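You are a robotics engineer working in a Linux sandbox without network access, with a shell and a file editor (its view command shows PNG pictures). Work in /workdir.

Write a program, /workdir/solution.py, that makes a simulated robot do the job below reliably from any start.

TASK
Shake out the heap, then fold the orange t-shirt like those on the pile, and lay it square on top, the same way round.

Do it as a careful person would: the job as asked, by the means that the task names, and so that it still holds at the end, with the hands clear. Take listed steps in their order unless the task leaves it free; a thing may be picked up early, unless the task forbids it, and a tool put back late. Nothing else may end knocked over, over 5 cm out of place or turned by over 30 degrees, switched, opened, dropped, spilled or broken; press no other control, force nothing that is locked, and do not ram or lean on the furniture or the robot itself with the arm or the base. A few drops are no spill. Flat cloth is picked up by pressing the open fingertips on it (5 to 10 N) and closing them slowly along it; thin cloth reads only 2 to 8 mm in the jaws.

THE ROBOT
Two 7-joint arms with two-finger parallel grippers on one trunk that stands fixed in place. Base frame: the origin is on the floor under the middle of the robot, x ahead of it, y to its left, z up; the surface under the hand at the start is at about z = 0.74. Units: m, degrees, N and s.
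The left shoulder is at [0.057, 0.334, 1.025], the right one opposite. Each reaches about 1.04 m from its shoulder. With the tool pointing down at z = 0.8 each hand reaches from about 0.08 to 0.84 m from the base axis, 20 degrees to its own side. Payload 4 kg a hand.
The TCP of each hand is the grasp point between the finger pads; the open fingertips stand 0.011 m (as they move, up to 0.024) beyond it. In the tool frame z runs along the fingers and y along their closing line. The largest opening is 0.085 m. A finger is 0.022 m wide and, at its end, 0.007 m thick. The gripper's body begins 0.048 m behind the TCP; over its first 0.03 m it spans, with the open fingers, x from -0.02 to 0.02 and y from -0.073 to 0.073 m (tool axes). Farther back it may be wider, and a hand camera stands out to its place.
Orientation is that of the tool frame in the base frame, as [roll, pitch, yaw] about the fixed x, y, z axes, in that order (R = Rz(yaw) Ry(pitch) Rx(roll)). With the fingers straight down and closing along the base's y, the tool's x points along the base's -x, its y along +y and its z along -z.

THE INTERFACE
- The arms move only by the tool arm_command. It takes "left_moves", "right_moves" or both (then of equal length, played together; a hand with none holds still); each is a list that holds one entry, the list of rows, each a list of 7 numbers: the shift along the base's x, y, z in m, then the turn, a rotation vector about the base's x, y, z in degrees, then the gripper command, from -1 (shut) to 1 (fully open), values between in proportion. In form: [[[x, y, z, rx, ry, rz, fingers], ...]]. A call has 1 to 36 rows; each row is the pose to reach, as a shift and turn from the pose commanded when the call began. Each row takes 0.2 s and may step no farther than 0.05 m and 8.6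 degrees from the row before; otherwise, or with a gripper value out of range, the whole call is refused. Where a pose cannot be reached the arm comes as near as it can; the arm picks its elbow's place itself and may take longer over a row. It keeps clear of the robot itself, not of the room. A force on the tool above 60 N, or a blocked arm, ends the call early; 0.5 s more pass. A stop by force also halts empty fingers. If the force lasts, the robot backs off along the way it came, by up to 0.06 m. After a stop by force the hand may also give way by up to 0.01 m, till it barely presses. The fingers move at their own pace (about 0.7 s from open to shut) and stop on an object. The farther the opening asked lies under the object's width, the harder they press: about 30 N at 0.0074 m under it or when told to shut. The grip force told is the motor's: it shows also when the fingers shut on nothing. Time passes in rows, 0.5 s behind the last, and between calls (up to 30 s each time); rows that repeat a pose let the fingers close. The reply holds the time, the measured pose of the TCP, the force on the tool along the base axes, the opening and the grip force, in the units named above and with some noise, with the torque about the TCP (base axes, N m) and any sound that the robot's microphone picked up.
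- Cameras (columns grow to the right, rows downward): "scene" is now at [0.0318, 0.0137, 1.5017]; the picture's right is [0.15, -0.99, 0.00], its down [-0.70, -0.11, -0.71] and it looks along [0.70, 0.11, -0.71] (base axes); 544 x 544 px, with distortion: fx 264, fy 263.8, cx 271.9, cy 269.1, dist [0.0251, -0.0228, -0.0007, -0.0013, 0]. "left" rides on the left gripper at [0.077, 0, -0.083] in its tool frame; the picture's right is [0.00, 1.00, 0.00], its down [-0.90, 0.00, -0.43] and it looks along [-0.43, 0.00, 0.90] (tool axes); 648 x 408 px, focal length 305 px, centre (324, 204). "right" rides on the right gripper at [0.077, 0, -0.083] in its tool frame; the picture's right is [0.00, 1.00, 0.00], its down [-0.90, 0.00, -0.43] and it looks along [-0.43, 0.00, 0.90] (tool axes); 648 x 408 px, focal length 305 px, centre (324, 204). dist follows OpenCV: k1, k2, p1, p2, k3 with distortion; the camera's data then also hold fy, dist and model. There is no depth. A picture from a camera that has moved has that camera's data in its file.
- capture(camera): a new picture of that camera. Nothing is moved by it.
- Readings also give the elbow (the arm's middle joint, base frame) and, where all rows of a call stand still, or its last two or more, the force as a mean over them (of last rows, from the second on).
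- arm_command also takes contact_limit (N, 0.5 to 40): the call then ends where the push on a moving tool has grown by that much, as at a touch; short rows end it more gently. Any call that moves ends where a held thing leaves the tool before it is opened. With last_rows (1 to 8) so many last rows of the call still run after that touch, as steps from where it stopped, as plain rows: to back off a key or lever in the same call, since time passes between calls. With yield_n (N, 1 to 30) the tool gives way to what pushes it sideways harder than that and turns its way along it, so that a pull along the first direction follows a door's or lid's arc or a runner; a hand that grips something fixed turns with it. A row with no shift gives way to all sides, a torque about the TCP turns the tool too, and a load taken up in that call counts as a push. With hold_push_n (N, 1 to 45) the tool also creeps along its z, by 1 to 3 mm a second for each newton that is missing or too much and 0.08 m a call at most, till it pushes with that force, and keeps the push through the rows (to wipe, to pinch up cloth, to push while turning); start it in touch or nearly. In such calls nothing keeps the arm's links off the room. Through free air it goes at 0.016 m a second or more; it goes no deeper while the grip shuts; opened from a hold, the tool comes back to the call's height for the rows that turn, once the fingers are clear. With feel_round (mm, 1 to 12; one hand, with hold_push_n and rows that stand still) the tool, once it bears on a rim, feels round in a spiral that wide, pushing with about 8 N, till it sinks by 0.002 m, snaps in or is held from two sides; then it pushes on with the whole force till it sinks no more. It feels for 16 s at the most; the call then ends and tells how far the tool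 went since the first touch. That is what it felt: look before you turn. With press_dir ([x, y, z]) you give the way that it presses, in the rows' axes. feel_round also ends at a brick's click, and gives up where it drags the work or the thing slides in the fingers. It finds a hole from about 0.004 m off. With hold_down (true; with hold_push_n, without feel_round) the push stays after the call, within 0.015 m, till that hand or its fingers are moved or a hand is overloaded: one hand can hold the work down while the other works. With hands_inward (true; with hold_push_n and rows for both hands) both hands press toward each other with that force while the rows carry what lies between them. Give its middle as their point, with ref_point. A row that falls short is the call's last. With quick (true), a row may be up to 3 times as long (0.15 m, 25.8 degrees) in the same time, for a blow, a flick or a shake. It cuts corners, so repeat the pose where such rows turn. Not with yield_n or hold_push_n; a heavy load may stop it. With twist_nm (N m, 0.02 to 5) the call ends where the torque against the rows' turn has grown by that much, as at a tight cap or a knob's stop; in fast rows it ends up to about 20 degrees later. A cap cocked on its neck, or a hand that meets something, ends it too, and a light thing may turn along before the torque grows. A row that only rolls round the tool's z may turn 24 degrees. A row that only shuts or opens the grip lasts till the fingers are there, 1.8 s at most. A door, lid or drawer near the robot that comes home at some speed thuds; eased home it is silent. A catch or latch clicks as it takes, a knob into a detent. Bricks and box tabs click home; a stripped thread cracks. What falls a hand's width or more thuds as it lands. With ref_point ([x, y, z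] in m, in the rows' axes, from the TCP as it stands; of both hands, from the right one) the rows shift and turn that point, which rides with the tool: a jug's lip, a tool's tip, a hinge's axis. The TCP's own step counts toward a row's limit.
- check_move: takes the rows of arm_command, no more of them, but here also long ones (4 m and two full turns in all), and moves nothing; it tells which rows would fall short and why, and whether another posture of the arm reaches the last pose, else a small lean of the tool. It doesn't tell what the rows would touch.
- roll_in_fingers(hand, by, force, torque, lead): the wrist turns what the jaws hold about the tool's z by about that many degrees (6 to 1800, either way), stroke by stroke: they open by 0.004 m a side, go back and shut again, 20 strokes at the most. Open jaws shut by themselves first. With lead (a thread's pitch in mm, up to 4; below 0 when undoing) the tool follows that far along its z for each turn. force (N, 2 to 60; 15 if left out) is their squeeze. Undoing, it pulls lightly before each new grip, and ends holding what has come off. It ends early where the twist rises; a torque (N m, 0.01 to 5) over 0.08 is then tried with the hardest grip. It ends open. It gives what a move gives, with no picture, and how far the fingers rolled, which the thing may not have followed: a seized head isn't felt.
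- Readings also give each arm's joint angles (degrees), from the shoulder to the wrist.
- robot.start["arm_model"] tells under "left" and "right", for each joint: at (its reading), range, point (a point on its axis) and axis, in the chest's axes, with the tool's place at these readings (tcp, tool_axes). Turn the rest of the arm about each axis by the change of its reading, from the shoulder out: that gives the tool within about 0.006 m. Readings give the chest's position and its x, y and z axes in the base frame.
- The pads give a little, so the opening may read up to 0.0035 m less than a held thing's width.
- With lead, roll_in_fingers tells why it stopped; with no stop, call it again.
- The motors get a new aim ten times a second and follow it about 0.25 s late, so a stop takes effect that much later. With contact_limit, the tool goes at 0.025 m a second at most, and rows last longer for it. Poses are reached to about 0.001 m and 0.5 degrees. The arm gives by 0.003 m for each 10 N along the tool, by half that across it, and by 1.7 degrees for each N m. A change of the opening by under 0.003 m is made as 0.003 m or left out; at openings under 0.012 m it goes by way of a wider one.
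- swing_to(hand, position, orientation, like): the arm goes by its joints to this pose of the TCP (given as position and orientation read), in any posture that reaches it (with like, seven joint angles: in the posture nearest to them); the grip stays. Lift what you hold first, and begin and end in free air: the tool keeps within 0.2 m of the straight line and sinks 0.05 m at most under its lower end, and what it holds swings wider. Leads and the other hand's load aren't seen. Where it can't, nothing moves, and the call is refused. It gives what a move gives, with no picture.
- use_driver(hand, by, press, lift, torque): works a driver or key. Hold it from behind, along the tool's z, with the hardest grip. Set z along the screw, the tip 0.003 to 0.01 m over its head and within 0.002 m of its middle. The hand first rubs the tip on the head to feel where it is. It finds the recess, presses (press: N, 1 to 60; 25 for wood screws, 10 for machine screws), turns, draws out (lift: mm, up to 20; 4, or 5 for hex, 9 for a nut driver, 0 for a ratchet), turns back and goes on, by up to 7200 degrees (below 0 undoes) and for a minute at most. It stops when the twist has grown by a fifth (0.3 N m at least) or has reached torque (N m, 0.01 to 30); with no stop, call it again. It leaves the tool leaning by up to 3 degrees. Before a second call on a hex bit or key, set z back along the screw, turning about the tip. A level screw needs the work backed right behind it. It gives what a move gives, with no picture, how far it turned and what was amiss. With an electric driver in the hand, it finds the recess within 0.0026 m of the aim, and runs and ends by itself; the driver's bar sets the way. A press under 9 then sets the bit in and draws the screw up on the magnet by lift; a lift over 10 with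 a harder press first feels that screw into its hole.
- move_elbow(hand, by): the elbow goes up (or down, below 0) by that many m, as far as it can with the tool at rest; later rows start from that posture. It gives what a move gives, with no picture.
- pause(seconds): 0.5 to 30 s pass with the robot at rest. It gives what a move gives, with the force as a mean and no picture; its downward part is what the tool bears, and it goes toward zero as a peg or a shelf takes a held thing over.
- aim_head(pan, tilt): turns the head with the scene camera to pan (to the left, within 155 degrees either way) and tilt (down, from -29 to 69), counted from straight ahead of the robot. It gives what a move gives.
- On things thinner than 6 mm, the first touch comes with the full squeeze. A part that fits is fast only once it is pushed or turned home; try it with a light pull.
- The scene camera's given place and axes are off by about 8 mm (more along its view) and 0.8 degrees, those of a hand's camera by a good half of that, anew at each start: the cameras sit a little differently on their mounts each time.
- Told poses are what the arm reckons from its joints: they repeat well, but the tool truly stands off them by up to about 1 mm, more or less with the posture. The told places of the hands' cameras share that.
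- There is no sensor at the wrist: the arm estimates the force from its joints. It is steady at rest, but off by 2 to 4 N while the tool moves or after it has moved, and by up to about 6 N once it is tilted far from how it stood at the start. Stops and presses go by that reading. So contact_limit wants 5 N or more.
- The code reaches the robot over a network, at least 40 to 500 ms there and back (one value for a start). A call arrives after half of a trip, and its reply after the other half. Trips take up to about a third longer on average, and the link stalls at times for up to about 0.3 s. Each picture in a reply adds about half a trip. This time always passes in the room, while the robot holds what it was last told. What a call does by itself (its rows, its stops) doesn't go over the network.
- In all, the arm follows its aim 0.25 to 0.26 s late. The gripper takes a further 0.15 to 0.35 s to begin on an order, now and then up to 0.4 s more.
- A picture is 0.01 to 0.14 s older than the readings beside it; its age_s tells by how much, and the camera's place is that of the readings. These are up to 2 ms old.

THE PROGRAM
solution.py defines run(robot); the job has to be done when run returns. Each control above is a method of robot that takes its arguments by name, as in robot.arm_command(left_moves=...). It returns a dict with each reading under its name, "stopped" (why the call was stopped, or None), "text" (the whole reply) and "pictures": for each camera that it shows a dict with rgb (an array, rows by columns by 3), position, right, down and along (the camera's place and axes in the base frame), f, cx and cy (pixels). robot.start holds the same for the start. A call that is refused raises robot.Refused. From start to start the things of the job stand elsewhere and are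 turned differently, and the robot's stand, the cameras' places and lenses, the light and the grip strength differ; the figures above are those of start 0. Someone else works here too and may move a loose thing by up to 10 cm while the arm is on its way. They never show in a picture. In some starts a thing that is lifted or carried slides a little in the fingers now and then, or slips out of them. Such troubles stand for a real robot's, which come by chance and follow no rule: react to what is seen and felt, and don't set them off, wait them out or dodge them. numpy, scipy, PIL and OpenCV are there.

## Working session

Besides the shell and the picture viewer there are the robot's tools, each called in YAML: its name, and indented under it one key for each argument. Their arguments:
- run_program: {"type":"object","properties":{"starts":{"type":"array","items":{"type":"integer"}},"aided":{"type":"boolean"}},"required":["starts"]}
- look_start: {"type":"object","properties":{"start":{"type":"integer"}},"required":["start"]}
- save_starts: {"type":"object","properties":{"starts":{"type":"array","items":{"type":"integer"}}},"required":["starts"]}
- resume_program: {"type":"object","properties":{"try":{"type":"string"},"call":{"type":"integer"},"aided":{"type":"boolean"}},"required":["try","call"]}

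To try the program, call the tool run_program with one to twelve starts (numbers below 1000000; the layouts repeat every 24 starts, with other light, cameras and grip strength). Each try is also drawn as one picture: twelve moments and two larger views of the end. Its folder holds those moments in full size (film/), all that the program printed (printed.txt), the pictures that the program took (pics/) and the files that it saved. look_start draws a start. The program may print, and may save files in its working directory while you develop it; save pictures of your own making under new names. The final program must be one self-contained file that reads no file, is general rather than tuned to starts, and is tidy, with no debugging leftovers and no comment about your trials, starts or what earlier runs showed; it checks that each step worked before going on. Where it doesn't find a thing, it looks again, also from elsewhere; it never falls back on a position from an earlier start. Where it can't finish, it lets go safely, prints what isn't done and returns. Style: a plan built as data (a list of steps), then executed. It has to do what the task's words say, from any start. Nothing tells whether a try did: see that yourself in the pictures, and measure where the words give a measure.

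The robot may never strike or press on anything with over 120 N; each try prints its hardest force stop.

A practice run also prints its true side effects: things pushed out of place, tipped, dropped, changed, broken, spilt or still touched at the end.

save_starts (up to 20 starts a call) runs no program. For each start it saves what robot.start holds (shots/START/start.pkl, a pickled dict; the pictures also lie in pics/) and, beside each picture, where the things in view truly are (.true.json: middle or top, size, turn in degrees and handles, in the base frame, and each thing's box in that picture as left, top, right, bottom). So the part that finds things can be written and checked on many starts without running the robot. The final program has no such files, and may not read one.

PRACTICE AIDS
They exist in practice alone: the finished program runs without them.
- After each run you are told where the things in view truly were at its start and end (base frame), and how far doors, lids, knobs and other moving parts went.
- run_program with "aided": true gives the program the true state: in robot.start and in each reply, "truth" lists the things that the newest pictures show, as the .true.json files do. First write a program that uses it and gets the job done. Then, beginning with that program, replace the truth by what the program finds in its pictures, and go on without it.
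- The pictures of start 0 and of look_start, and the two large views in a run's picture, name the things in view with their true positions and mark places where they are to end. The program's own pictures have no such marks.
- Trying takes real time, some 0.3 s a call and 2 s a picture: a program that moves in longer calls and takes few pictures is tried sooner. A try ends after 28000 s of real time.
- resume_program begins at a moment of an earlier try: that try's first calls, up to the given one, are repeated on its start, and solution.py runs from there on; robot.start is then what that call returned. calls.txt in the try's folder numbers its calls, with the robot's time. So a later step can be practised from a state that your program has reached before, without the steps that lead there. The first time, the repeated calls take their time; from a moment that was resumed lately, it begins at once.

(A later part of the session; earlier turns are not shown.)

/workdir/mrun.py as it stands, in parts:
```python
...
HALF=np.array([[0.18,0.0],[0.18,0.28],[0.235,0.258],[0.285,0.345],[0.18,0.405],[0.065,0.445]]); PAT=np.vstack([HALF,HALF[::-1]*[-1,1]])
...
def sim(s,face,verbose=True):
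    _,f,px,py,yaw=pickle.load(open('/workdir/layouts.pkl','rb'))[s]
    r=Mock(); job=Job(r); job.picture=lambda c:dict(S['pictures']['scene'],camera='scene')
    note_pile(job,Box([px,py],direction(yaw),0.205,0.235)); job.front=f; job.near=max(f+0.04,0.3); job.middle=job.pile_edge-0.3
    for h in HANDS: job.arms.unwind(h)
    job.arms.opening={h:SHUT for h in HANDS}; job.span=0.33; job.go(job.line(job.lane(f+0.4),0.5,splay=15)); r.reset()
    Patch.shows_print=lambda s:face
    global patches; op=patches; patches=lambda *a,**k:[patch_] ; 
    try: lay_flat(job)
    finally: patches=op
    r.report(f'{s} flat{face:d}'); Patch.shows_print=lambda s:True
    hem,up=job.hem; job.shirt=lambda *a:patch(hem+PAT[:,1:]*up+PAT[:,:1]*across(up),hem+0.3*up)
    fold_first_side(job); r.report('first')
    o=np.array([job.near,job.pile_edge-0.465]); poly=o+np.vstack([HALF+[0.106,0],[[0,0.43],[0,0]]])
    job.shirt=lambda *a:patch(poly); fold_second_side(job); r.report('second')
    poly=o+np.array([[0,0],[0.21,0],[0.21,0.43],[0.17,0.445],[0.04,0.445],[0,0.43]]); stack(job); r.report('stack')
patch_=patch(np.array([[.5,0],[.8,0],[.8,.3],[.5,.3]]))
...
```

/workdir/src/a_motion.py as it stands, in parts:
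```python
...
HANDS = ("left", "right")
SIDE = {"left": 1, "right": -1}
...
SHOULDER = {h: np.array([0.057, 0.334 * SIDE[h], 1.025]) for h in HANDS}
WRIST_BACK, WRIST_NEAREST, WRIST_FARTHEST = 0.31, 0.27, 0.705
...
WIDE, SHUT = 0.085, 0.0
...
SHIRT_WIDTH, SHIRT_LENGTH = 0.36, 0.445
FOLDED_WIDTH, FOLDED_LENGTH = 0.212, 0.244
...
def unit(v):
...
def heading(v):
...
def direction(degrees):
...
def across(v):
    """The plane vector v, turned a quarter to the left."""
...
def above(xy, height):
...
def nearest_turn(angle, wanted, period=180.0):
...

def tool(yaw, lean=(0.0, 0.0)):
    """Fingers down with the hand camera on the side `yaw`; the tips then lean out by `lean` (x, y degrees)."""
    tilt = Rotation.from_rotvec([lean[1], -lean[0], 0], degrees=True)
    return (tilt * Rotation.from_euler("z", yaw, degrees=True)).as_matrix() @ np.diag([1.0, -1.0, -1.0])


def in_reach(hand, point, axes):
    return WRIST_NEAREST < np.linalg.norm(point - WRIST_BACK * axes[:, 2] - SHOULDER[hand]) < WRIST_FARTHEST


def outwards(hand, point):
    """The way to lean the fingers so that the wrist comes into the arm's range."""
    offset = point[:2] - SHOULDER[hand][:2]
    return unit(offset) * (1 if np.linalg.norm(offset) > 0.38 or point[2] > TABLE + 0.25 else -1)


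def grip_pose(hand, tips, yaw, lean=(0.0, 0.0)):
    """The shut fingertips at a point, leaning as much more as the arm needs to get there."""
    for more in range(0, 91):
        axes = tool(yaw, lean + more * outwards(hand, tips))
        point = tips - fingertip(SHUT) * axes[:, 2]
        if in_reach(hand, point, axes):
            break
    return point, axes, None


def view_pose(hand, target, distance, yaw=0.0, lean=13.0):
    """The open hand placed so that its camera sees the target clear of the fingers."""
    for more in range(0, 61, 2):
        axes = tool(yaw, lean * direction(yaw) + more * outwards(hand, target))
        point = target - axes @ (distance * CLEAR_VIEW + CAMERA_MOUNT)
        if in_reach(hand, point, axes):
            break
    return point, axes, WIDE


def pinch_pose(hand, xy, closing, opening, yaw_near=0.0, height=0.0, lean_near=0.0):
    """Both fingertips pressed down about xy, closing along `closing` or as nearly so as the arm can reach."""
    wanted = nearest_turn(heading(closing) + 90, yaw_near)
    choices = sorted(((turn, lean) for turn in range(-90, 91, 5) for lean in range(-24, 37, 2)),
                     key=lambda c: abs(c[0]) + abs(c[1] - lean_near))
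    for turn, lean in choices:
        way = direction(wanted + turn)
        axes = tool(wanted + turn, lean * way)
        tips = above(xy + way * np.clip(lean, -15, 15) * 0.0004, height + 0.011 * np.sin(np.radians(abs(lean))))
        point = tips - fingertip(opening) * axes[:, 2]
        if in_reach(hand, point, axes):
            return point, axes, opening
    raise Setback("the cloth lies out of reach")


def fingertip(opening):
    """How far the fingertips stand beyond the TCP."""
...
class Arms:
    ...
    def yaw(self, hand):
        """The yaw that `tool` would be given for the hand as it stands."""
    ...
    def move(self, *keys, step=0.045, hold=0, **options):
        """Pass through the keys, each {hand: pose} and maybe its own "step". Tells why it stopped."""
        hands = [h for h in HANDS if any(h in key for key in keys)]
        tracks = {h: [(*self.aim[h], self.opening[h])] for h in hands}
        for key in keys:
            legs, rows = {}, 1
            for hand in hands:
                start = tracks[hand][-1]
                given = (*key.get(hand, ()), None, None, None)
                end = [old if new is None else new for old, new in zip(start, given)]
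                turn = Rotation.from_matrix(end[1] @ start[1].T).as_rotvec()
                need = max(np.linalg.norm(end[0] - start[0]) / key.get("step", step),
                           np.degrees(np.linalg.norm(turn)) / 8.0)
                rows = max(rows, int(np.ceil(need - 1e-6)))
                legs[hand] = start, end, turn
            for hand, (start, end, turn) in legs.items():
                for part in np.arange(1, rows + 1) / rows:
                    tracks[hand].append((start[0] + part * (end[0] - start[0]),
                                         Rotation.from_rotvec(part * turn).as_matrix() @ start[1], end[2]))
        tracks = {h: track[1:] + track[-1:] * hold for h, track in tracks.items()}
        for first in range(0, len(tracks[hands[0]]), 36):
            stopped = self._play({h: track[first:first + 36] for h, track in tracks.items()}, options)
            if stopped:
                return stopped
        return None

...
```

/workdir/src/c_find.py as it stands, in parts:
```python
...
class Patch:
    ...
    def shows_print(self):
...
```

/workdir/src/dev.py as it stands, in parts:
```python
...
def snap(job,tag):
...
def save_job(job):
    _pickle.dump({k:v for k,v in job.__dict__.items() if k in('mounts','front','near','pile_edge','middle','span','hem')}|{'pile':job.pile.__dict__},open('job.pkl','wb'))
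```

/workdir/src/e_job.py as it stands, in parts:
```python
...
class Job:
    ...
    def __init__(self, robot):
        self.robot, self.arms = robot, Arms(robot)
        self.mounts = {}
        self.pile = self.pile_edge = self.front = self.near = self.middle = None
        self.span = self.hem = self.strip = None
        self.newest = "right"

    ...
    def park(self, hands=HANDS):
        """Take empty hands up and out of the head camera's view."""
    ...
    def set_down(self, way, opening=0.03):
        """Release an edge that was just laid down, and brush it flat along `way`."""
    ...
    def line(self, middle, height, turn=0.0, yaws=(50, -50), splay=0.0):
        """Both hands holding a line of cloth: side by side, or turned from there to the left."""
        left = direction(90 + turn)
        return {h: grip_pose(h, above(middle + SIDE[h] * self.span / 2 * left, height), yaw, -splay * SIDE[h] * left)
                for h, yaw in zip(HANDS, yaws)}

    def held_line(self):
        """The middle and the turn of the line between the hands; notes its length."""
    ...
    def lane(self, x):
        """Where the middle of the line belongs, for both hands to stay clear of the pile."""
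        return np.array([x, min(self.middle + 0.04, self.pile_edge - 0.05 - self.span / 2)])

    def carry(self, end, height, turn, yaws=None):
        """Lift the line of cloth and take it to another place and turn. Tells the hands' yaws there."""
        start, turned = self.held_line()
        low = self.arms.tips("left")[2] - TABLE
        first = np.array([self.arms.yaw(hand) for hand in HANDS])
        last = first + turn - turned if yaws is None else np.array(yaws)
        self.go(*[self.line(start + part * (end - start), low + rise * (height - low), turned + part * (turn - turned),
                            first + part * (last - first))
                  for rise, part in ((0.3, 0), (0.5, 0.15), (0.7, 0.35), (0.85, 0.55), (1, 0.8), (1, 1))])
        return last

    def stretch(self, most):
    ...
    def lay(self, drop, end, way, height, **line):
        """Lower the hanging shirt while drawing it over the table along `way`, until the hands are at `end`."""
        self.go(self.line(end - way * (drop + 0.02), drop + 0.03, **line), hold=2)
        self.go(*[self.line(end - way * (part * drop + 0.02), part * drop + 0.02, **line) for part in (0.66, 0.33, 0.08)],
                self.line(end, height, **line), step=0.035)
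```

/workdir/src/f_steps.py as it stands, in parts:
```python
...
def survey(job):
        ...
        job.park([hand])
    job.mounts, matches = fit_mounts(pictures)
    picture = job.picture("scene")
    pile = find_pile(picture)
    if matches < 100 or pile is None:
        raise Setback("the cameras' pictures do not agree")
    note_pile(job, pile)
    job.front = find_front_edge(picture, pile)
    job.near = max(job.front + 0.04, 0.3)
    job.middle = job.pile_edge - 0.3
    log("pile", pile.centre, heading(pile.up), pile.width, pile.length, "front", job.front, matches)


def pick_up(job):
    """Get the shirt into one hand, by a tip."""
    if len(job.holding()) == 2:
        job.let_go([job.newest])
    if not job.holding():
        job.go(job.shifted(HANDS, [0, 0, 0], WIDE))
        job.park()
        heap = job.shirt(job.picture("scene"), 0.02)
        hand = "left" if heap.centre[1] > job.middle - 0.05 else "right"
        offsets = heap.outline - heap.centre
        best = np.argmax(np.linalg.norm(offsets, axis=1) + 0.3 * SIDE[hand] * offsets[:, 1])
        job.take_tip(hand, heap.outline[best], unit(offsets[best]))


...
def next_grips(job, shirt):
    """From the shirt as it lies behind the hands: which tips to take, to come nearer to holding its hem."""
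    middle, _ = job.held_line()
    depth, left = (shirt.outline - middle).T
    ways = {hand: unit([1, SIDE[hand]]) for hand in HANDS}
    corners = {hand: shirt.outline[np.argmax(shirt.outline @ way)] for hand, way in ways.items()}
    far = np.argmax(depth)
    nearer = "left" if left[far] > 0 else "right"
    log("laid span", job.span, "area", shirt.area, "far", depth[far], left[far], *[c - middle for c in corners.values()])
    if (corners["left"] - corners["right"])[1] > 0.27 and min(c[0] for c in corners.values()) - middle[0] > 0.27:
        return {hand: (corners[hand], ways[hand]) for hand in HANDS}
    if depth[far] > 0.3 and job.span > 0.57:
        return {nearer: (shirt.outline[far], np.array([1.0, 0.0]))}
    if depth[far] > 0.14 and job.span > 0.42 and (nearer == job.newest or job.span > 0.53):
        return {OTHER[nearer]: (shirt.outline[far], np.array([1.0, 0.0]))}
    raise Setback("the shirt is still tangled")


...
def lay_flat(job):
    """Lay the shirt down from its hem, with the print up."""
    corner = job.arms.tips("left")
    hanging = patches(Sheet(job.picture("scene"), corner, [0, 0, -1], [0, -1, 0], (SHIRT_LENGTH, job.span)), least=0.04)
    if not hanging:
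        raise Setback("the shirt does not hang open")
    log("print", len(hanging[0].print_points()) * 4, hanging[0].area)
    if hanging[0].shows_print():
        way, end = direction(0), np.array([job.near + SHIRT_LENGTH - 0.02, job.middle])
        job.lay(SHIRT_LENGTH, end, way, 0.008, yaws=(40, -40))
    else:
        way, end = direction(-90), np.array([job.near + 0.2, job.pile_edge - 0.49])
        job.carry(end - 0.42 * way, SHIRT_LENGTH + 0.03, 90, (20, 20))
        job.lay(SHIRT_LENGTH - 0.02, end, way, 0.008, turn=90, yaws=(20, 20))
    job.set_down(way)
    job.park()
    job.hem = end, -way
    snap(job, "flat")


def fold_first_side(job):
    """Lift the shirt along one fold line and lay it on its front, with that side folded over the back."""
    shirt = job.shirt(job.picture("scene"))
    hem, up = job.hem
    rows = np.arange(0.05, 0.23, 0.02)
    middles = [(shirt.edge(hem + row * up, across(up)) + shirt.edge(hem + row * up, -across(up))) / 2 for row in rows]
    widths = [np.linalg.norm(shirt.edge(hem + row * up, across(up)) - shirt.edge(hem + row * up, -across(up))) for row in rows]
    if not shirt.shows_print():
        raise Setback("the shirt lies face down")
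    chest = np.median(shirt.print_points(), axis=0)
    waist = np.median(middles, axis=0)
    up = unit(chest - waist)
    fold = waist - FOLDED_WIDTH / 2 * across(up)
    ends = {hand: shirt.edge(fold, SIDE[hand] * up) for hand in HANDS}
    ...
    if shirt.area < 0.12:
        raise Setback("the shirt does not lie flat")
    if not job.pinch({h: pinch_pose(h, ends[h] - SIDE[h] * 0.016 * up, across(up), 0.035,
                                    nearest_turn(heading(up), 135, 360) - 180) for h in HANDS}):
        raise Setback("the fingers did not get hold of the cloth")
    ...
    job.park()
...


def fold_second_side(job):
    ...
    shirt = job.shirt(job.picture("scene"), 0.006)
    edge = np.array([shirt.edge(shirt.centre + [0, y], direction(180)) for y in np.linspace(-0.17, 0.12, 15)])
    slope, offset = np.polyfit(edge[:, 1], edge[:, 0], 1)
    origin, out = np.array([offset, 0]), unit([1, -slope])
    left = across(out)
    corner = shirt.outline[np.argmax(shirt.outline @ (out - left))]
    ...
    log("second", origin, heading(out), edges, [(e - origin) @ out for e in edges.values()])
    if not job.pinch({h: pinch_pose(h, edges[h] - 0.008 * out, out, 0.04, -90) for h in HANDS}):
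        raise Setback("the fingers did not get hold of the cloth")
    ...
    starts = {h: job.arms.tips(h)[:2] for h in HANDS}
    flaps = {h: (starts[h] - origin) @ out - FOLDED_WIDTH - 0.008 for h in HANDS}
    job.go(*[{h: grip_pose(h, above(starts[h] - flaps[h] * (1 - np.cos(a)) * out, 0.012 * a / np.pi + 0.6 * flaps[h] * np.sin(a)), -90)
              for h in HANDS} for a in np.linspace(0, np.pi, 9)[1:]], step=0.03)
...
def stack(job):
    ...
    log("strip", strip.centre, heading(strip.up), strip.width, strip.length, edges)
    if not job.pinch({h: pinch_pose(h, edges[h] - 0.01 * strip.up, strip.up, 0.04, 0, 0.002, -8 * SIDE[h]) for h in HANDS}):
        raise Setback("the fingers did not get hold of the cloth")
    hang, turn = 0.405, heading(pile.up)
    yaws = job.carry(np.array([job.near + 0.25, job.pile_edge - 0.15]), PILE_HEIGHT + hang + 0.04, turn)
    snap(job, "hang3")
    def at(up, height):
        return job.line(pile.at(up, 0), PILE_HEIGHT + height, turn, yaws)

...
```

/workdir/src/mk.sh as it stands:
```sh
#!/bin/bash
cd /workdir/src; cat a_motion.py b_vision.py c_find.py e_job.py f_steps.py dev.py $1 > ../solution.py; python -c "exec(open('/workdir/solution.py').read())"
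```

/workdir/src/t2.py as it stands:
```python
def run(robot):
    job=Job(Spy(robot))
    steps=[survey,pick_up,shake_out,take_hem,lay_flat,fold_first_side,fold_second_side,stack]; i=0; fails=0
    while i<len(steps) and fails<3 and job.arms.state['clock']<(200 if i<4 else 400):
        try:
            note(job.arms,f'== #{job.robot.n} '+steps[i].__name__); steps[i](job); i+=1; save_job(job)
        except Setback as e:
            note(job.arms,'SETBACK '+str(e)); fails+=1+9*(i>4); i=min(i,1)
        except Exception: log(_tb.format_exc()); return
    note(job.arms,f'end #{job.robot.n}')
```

```bash
cd /workdir/src; python - <<'E'
s=open('a_motion.py').read()
a=s.index('def grip_pose'); b=s.index('def view_pose')
s=s[:a]+'''def reachable(hand, point, axes, opening):
    """The pose, leaning about its fingertips as much more as the arm needs to get there."""
    tips = point + fingertip(opening) * axes[:, 2]
    for more in range(91):
        leaning = tilt(more * outwards(hand, tips)) @ axes
        point = tips - fingertip(opening) * leaning[:, 2]
        if in_reach(hand, point, leaning):
            break
    return point, leaning, opening


def grip_pose(tips, yaw, lean=(0.0, 0.0)):
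    """The hand with its shut fingertips at a point."""
    axes = tool(yaw, lean)
    return tips - fingertip(SHUT) * axes[:, 2], axes


'''+s[b:]
a=s.index('def tool('); b=s.index('def in_reach')
s=s[:a]+'''def tilt(lean):
    return Rotation.from_rotvec([lean[1], -lean[0], 0], degrees=True).as_matrix()


def tool(yaw, lean=(0.0, 0.0)):
    """Fingers down with the hand camera on the side `yaw`; the tips then lean out by `lean` (x, y degrees)."""
    return tilt(lean) @ Rotation.from_euler("z", yaw, degrees=True).as_matrix() @ np.diag([1.0, -1.0, -1.0])


'''+s[b:]
s=s.replace('''                end = [old if new is None else new for old, new in zip(start, given)]
''','''                end = [old if new is None else new for old, new in zip(start, given)]
                if not in_reach(hand, *end[:2], margin=0.004):
                    end = reachable(hand, *end)
''')
s=s.replace('''def in_reach(hand, point, axes):
    return WRIST_NEAREST < np.linalg.norm(point - WRIST_BACK * axes[:, 2] - SHOULDER[hand]) < WRIST_FARTHEST''','''def in_reach(hand, point, axes, margin=0.0):
    wrist = np.linalg.norm(point - WRIST_BACK * axes[:, 2] - SHOULDER[hand])
    return WRIST_NEAREST - margin < wrist < WRIST_FARTHEST + margin''')
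s=s.replace("key=lambda c: abs(c[0]) + abs(c[1] - lean_near))","key=lambda c: 2 * abs(c[0]) + abs(c[1] - lean_near))")
open('a_motion.py','w').write(s)
s=open('e_job.py').read()
s=s.replace("grip_pose(h, above(","grip_pose(above(")
s=s.replace("self.span = self.hem = self.strip = None","self.span = self.way = None")
s=s.replace("min(self.middle + 0.04, self.pile_edge","min(self.middle, self.pile_edge")
s=s.replace("def carry(self, end, height, turn, yaws=None):","def carry(self, end, height, turn, splay=0.0):")
s=s.replace("        last = first + turn - turned if yaws is None else np.array(yaws)\n","")
s=s.replace("first + part * (last - first))","first + part * (turn - turned), splay)")
s=s.replace("        return last\n","        return first + turn - turned\n")
open('e_job.py','w').write(s)
s=open('f_steps.py').read()
s=s.replace("grip_pose(hand, ","grip_pose(").replace("grip_pose(h, ","grip_pose(")
a=s.index('    if hanging[0].shows_print():'); b=s.index('    snap(job, "flat")')
s=s[:a]+'''    job.way = direction(0 if hanging[0].shows_print() else 180)
    job.lay(SHIRT_LENGTH, job.lane(job.near + 0.21) + 0.21 * job.way, job.way, 0.008, yaws=(40, -40))
    job.set_down(job.way)
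    job.park()
'''+s[b:]
s=s.replace("    hem, up = job.hem\n","    hem, up = job.lane(job.near + 0.21) + 0.22 * job.way, -job.way\n")
s=s.replace("fold = waist - FOLDED_WIDTH / 2 * across(up)","fold = waist + FOLDED_WIDTH / 2 * across(up) * np.sign(up[0])")
s=s.replace("""across(up), 0.035,
                                    nearest_turn(heading(up), 135, 360) - 180) for h""","across(up), 0.035) for h")
a=s.index('    job.held_line()\n    yaws'); b=s.index('    job.park()\n    snap(job, "fold1")')
s=s[:a]+'''    middle = job.lane(job.near + 0.195)
    yaws = job.carry(middle + 0.2 * job.way, 0.42, 0)
    snap(job, "hang1")
    job.lay(0.38, middle - 0.195 * job.way, -job.way, 0.006, yaws=yaws)
    snap(job, "laid1")
    job.set_down(-job.way)
'''+s[b:]
s=s.replace("direction(180)) for y in np.linspace(-0.17","-job.way) for y in np.linspace(-0.17")
s=s.replace("unit([1, -slope])\n    left = across(out)","unit([1, -slope]) * job.way[0]\n    left = across(out) * job.way[0]")
s=s.replace("0.002, -8 * SIDE[h])","0.002, -12 * SIDE[h])")
s=s.replace("PILE_HEIGHT + hang + 0.04, turn)","PILE_HEIGHT + hang + 0.04, turn, 12)").replace("PILE_HEIGHT + height, turn, yaws)","PILE_HEIGHT + height, turn, yaws, 12)")
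open('f_steps.py','w').write(s)
s=open('../mrun.py').read()
s=s.replace("hem,up=job.hem;","hem,up=job.lane(job.near+0.21)+0.22*job.way,-job.way;")
s=s.replace("o=np.array([job.near,job.pile_edge-0.465]); poly=o+np.vstack([HALF+[0.106,0],[[0,0.43],[0,0]]])","o=np.array([job.near+0.195,job.middle-0.215])-0.195*job.way; poly=o+np.vstack([HALF+[0.106,0],[[0,0.43],[0,0]]])*[job.way[0],1]")
s=s.replace("[0.04,0.445],[0,0.43]]);","[0.04,0.445],[0,0.43]])*[job.way[0],1];")
open('../mrun.py','w').write(s)
E
sed -i "s/'span','hem')/'span','way')/" dev.py; ./mk.sh t2.py; python /workdir/mrun.py '[(21,True),(21,False),(13,False),(16,True),(5,True),(4,False)]' | cut -c1-190
```

```text
21 flat1   err  0 near0.209 rad0.33 L -52:9 16:75 -65:-38 35:82 14:43 57:112 -92:-12 | R -53:-2 4:75 -66:-41 34:82 3:44 64:109 -73:-13
first      err  0 near0.082 rad0.32 L -53:14 32:57 -80:-42 34:121 30:66 44:109 -82:57 | R -57:23 22:78 -82:-34 33:131 26:63 26:97 -149:-18
second     err  0 near0.160 rad0.34 L -53:11 34:87 -77:-62 34:101 31:62 62:88 -12:61 | R -56:-13 40:65 -84:-43 63:101 36:45 49:92 -135:-24
stack      err  0 near0.055 rad0.31 L -56:-0 23:67 -70:-36 35:94 5:40 64:106 -118:-12 | R -55:36 40:82 -89:-51 34:103 39:72 53:107 -102:50
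21 flat0   err  0 near0.209 rad0.34 L -51:14 23:48 -60:-33 34:117 22:39 34:89 -114:-10 | R -52:-3 21:48 -63:-32 34:129 22:44 26:94 -101:-11
first      err  0 near0.086 rad0.33 L -53:16 13:75 -67:-30 34:83 9:53 59:107 -131:-13 | R -56:23 22:83 -112:-41 34:102 22:77 49:113 -84:66
second     err  0 near0.165 rad0.34 L -53:11 35:79 -73:-62 35:105 32:65 58:87 -13:49 | R -56:-13 41:60 -82:-41 63:105 38:47 43:90 -140:-22
   near 11 15 [0.76 0.14 0.84] [0.59 0.14 0.85] [0.57 0.23 1.16]
stack      err  0 near0.008 rad0.31 L -61:5 26:76 -77:-42 32:94 10:49 66:99 -119:-16 | R -54:35 37:81 -84:-52 34:91 35:68 51:95 -71:52
13 flat0   err  0 near0.209 rad0.30 L -49:34 23:53 -56:-32 35:105 20:38 45:82 -122:-7 | R -62:-17 19:48 -65:-32 33:134 23:49 24:99 -77:-12
first      err  0 near0.069 rad0.31 L -54:34 27:76 -70:-26 35:88 17:63 50:111 -152:-13 | R -73:5 20:83 -123:-40 34:118 21:79 36:117 -82:78
second     err  0 near0.168 rad0.33 L -54:25 36:79 -75:-62 36:100 33:67 66:87 -18:37 | R -57:-32 45:61 -85:-47 67:108 42:54 46:92 -125:-24
   near 22 27 [0.72 0.02 0.86] [ 0.57 -0.05  0.86] [0.69 0.02 0.99]
stack      err  0 near0.012 rad0.33 L -59:19 18:75 -82:-44 35:105 5:56 56:111 -120:-18 | R -56:18 41:75 -94:-55 34:93 43:70 60:109 -81:47
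   short left [ 0.26 -0.09  1.24] [  51.   30.  -39.   35.   21.  117. -115.] [ 0. -0. -1.]
16 flat1   err 15 near0.138 rad0.22 L -46:53 28:72 -48:-25 35:83 16:28 54:117 -115:-3 | R -93:-18 -15:74 -75:-41 34:91 -12:44 70:113 -58:6
first      err  0 near0.073 rad0.22 L -45:43 21:56 -63:-34 33:111 19:52 49:110 -89:44 | R -84:5 16:75 -77:-28 32:139 20:53 19:93 -117:-17
second     err  0 near0.162 rad0.31 L -43:35 23:82 -63:-42 34:102 18:50 57:84 -9:51 | R -58:-34 32:57 -78:-39 82:115 31:44 39:89 -113:-20
stack      err  2 near0.059 rad0.26 L -44:22 5:64 -53:-21 34:109 -10:24 46:111 -130:-2 | R -56:26 23:76 -102:-42 33:124 34:75 40:117 -125:54
5 flat1    err  0 near0.209 rad0.24 L -53:9 2:74 -65:-40 35:84 1:40 72:109 -90:-12 | R -54:-1 -17:74 -71:-44 35:91 -13:43 70:113 -81:-15
first      err  0 near0.148 rad0.24 L -58:20 28:52 -93:-39 34:135 27:73 34:113 -95:56 | R -59:23 14:76 -81:-28 34:140 17:56 19:96 -161:-20
second     err  0 near0.169 rad0.28 L -56:7 41:79 -88:-68 43:116 40:69 61:89 -20:43 | R -56:-14 31:56 -84:-40 82:117 31:45 38:92 -145:-24
   short left [0.51 0.39 1.24] [-33.  32. -52.  35.  15. 117. -95.] [ 0.01 -0.21 -0.98]
5 SETBACK the left hand fell short
4 flat0    err  0 near0.209 rad0.23 L -50:32 18:47 -60:-32 35:117 18:40 33:96 -132:-9 | R -55:-14 16:41 -63:-29 33:140 16:47 21:100 -92:-11
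first      err  1 near0.147 rad0.25 L -52:24 10:74 -63:-28 34:84 7:48 67:104 -148:-11 | R -70:23 13:82 -136:-37 38:119 14:79 34:117 -96:69
second     err  0 near0.165 rad0.27 L -51:21 32:77 -72:-57 35:110 29:62 54:85 -17:41 | R -57:-31 39:55 -89:-46 82:123 42:60 37:94 -145:-27
stack      err  0 near0.045 rad0.30 L -92:12 -5:76 -117:-35 35:117 -16:40 43:115 -127:-11 | R -56:30 42:77 -97:-56 34:98 47:72 63:114 -93:45
```

```bash
cd /workdir/src; python - <<'E'
s=open('a_motion.py').read()
a=s.index('def in_reach'); b=s.index('def outwards')
s=s[:a]+'''def in_reach(hand, point, axes, margin=0.0):
    """Whether the wrist is within the arm's range and not bent too far."""
    arm = point - WRIST_BACK * axes[:, 2] - SHOULDER[hand]
    length, bend = np.linalg.norm(arm), np.degrees(np.arccos(unit(arm) @ axes[:, 2]))
    return WRIST_NEAREST - margin < length < WRIST_FARTHEST + margin and bend < 120 + 115 * (WRIST_FARTHEST + margin - length)


'''+s[b:]
open('a_motion.py','w').write(s)
s=open('e_job.py').read()
s=s.replace("((0.3, 0), (0.5, 0.15), (0.7, 0.35), (0.85, 0.55), (1, 0.8), (1, 1))","((0.15, 0.03), (0.35, 0.15), (0.55, 0.35), (0.75, 0.55), (0.9, 0.8), (1, 1))")
open('e_job.py','w').write(s)
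E
sed -i 's/max(job.front + 0.04, 0.3)/max(job.front + 0.04, 0.33)/' f_steps.py; sed -i 's/max(f+0.04,0.3)/max(f+0.04,0.33)/' ../mrun.py; ./mk.sh t2.py; python /workdir/mrun.py '[(21,False),(13,False),(16,True),(5,True),(8,True)]' | cut -c1-190 | awk '{if($0~/short|near /||$0~/SETB/)print; else print $1,$2,$3,$4,$5,$6}'
```

```text
21 flat0 err 0 near0.209 rad0.34
first err 0 near0.086 rad0.33 L
second err 0 near0.165 rad0.34 L
   near 11 15 [0.76 0.14 0.84] [0.59 0.14 0.85] [0.57 0.23 1.16]
stack err 0 near0.008 rad0.31 L
13 flat0 err 0 near0.209 rad0.30
first err 0 near0.069 rad0.30 L
second err 0 near0.168 rad0.33 L
   near 22 27 [0.72 0.02 0.86] [ 0.57 -0.05  0.86] [0.69 0.02 0.99]
stack err 0 near0.012 rad0.33 L
   short right [ 0.75 -0.42  0.77] [-175.  -76. -124.   36.  -54.   83.  -14.] [ 0.  0. -1.]
16 flat1 err 17 near0.153 rad0.12
first err 0 near0.071 rad0.25 L
second err 0 near0.162 rad0.32 L
stack err 0 near0.058 rad0.29 L
5 flat1 err 0 near0.102 rad0.18
first err 0 near0.120 rad0.27 L
second err 0 near0.169 rad0.31 L
stack err 0 near0.057 rad0.29 L
8 flat1 err 0 near0.100 rad0.17
first err 0 near0.113 rad0.28 L
second err 0 near0.168 rad0.32 L
stack err 0 near0.058 rad0.29 L
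```

```bash
cd /workdir/src; python - <<'E'
s=open('f_steps.py').read()
s=s.replace("    job.lay(SHIRT_LENGTH, job.lane(job.near + 0.21) + 0.21 * job.way, job.way, 0.008, yaws=(40, -40))","    job.hem = job.lane(max(job.near, 0.39) + 0.42 if job.way[0] > 0 else job.near)\n    job.lay(SHIRT_LENGTH - 0.02, job.hem, job.way, 0.008, yaws=(60, -60))")
s=s.replace("hem, up = job.lane(job.near + 0.21) + 0.22 * job.way, -job.way","hem, up = job.hem, -job.way")
s=s.replace("    middle = job.lane(job.near + 0.195)\n    yaws = job.carry(middle + 0.2 * job.way, 0.42, 0)","    middle = job.lane(job.near + 0.195)\n    yaws = job.carry(middle + 0.17 * job.way, 0.41, 0)")
s=s.replace("job.lay(0.38, middle","job.lay(0.355, middle")
open('f_steps.py','w').write(s)
s=open('e_job.py').read()
s=s.replace("self.span = self.way = None","self.span = self.way = self.hem = None")
s=s.replace("self.line(end - way * (drop + 0.02), drop + 0.03, **line)","self.line(end - way * (drop + 0.01), drop + 0.04, **line)")
open('e_job.py','w').write(s)
s=open('../mrun.py').read()
s=s.replace("hem,up=job.lane(job.near+0.21)+0.22*job.way,-job.way;","hem,up=job.hem+0.01*job.way,-job.way;")
open('../mrun.py','w').write(s)
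E
sed -i "s/'span','way')/'span','way','hem')/" dev.py; ./mk.sh t2.py; python /workdir/mrun.py '[(16,True),(16,False),(5,True),(4,False),(13,True)]' | cut -c1-190
```

```text
16 flat1   err  0 near0.225 rad0.21 L -53:32 24:77 -68:-32 33:82 21:41 38:99 -125:-14 | R -87:-17 -16:76 -73:-42 34:85 -18:48 64:91 -75:-17
first      err  0 near0.070 rad0.25 L -53:34 31:63 -76:-44 35:109 31:60 57:106 -83:42 | R -84:4 21:77 -83:-37 33:137 28:59 25:95 -122:-20
second     err  0 near0.162 rad0.32 L -53:31 33:86 -75:-60 34:99 31:63 59:90 -17:46 | R -58:-35 37:61 -85:-45 77:110 37:49 46:92 -117:-24
stack      err  0 near0.058 rad0.29 L -53:18 8:70 -70:-35 36:109 -6:37 48:100 -133:-12 | R -56:19 34:79 -106:-49 35:121 44:77 46:110 -122:51
16 flat0   err  0 near0.236 rad0.25 L -50:41 21:50 -58:-30 35:107 19:33 44:83 -146:-8 | R -72:-21 14:44 -68:-26 34:139 18:49 18:98 -91:-14
first      err  0 near0.093 rad0.29 L -54:36 22:76 -71:-29 35:88 17:61 55:97 -155:-14 | R -79:5 23:86 -133:-39 34:127 28:86 30:117 -89:80
second     err  0 near0.168 rad0.32 L -53:30 36:79 -76:-62 35:103 33:66 67:90 -22:34 | R -61:-43 53:66 -98:-64 76:114 54:69 56:101 -134:-32
stack      err  0 near0.022 rad0.33 L -55:21 11:76 -79:-42 35:109 -2:52 50:95 -135:-18 | R -55:13 47:82 -112:-67 34:98 55:82 67:112 -91:49
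5 flat1    err  0 near0.236 rad0.24 L -54:7 -1:75 -71:-40 35:82 -1:44 59:92 -105:-15 | R -55:-1 -16:76 -75:-44 34:84 -19:48 63:95 -97:-18
first      err  0 near0.085 rad0.27 L -57:10 35:56 -92:-46 34:131 34:73 46:107 -84:56 | R -61:23 19:79 -93:-37 34:140 27:72 23:98 -171:-23
second     err  0 near0.169 rad0.31 L -56:9 41:81 -87:-68 35:112 40:69 64:89 -20:49 | R -56:-18 41:64 -97:-53 79:112 43:57 50:100 -152:-32
stack      err  0 near0.057 rad0.30 L -99:-10 8:66 -114:-42 43:114 -4:48 51:98 -115:-16 | R -56:41 46:81 -97:-59 33:106 51:74 68:109 -112:37
4 flat0    err  0 near0.236 rad0.25 L -51:31 20:48 -61:-31 36:114 19:36 35:93 -145:-10 | R -57:-12 12:43 -66:-24 33:140 15:48 17:96 -112:-13
first      err  0 near0.126 rad0.30 L -54:23 10:75 -68:-31 35:84 8:53 62:100 -142:-14 | R -64:19 23:86 -137:-40 35:117 25:87 37:115 -92:71
second     err  0 near0.165 rad0.30 L -53:19 35:79 -75:-61 34:107 32:64 59:86 -16:42 | R -56:-33 52:65 -101:-64 79:117 55:70 55:103 -152:-34
stack      err  0 near0.039 rad0.29 L -87:12 -5:76 -114:-38 34:117 -16:46 43:101 -126:-14 | R -55:30 46:81 -105:-68 34:95 56:80 72:111 -90:45
13 flat1   err  0 near0.236 rad0.20 L -53:30 21:76 -68:-32 35:82 19:40 43:100 -123:-14 | R -85:-15 -18:76 -75:-41 34:85 -20:48 66:92 -78:-17
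first      err  0 near0.080 rad0.28 L -52:31 31:61 -74:-44 34:106 30:60 57:107 -84:45 | R -72:6 25:77 -85:-41 33:132 31:61 30:92 -128:-21
second     err  0 near0.162 rad0.33 L -51:27 32:86 -71:-58 32:97 29:63 56:86 -12:39 | R -56:-31 42:65 -87:-48 67:103 40:51 51:94 -121:-26
stack      err  0 near0.058 rad0.33 L -52:18 12:72 -70:-36 35:105 -3:36 53:99 -117:-11 | R -56:19 40:77 -99:-53 35:112 46:76 52:109 -113:45
```

```bash
cd /workdir/src; python - <<'E'
s=open('f_steps.py').read()
s=s.replace("out, 0.04, -90) for h","out, 0.04, -90 * SIDE[h]) for h").replace("np.sin(a)), -90)","np.sin(a)), yaws[h])")
s=s.replace("    flaps = {h:","    yaws = {h: heading(out) + nearest_turn(90 - heading(out) + heading(out), -90 * SIDE[h] - heading(out)) for h in HANDS}\n    flaps = {h:")
s=s.replace("heading(out) + nearest_turn(90 - heading(out) + heading(out), -90 * SIDE[h] - heading(out))","job.arms.yaw(h)")
open('f_steps.py','w').write(s)
E
./mk.sh t2.py; python /workdir/mrun.py '[(5,True)]' | cut -c1-190
```

```text
5 flat1    err  0 near0.236 rad0.24 L -54:7 -1:75 -71:-40 35:82 -1:44 59:92 -105:-15 | R -55:-1 -16:76 -75:-44 34:84 -19:48 63:95 -97:-18
first      err  0 near0.085 rad0.27 L -57:10 35:56 -92:-46 34:131 34:73 46:107 -84:56 | R -61:23 19:79 -93:-37 34:140 27:72 23:98 -171:-23
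second     err  0 near0.122 rad0.31 L -56:9 41:81 -87:-68 35:112 40:69 64:89 -20:49 | R -56:-24 51:82 -98:-84 78:111 51:81 83:97 -29:36
stack      err  0 near0.057 rad0.30 L -99:-10 8:66 -114:-42 43:114 -4:48 51:98 -115:-16 | R -56:41 43:80 -94:-55 33:106 48:71 65:108 -111:38
```

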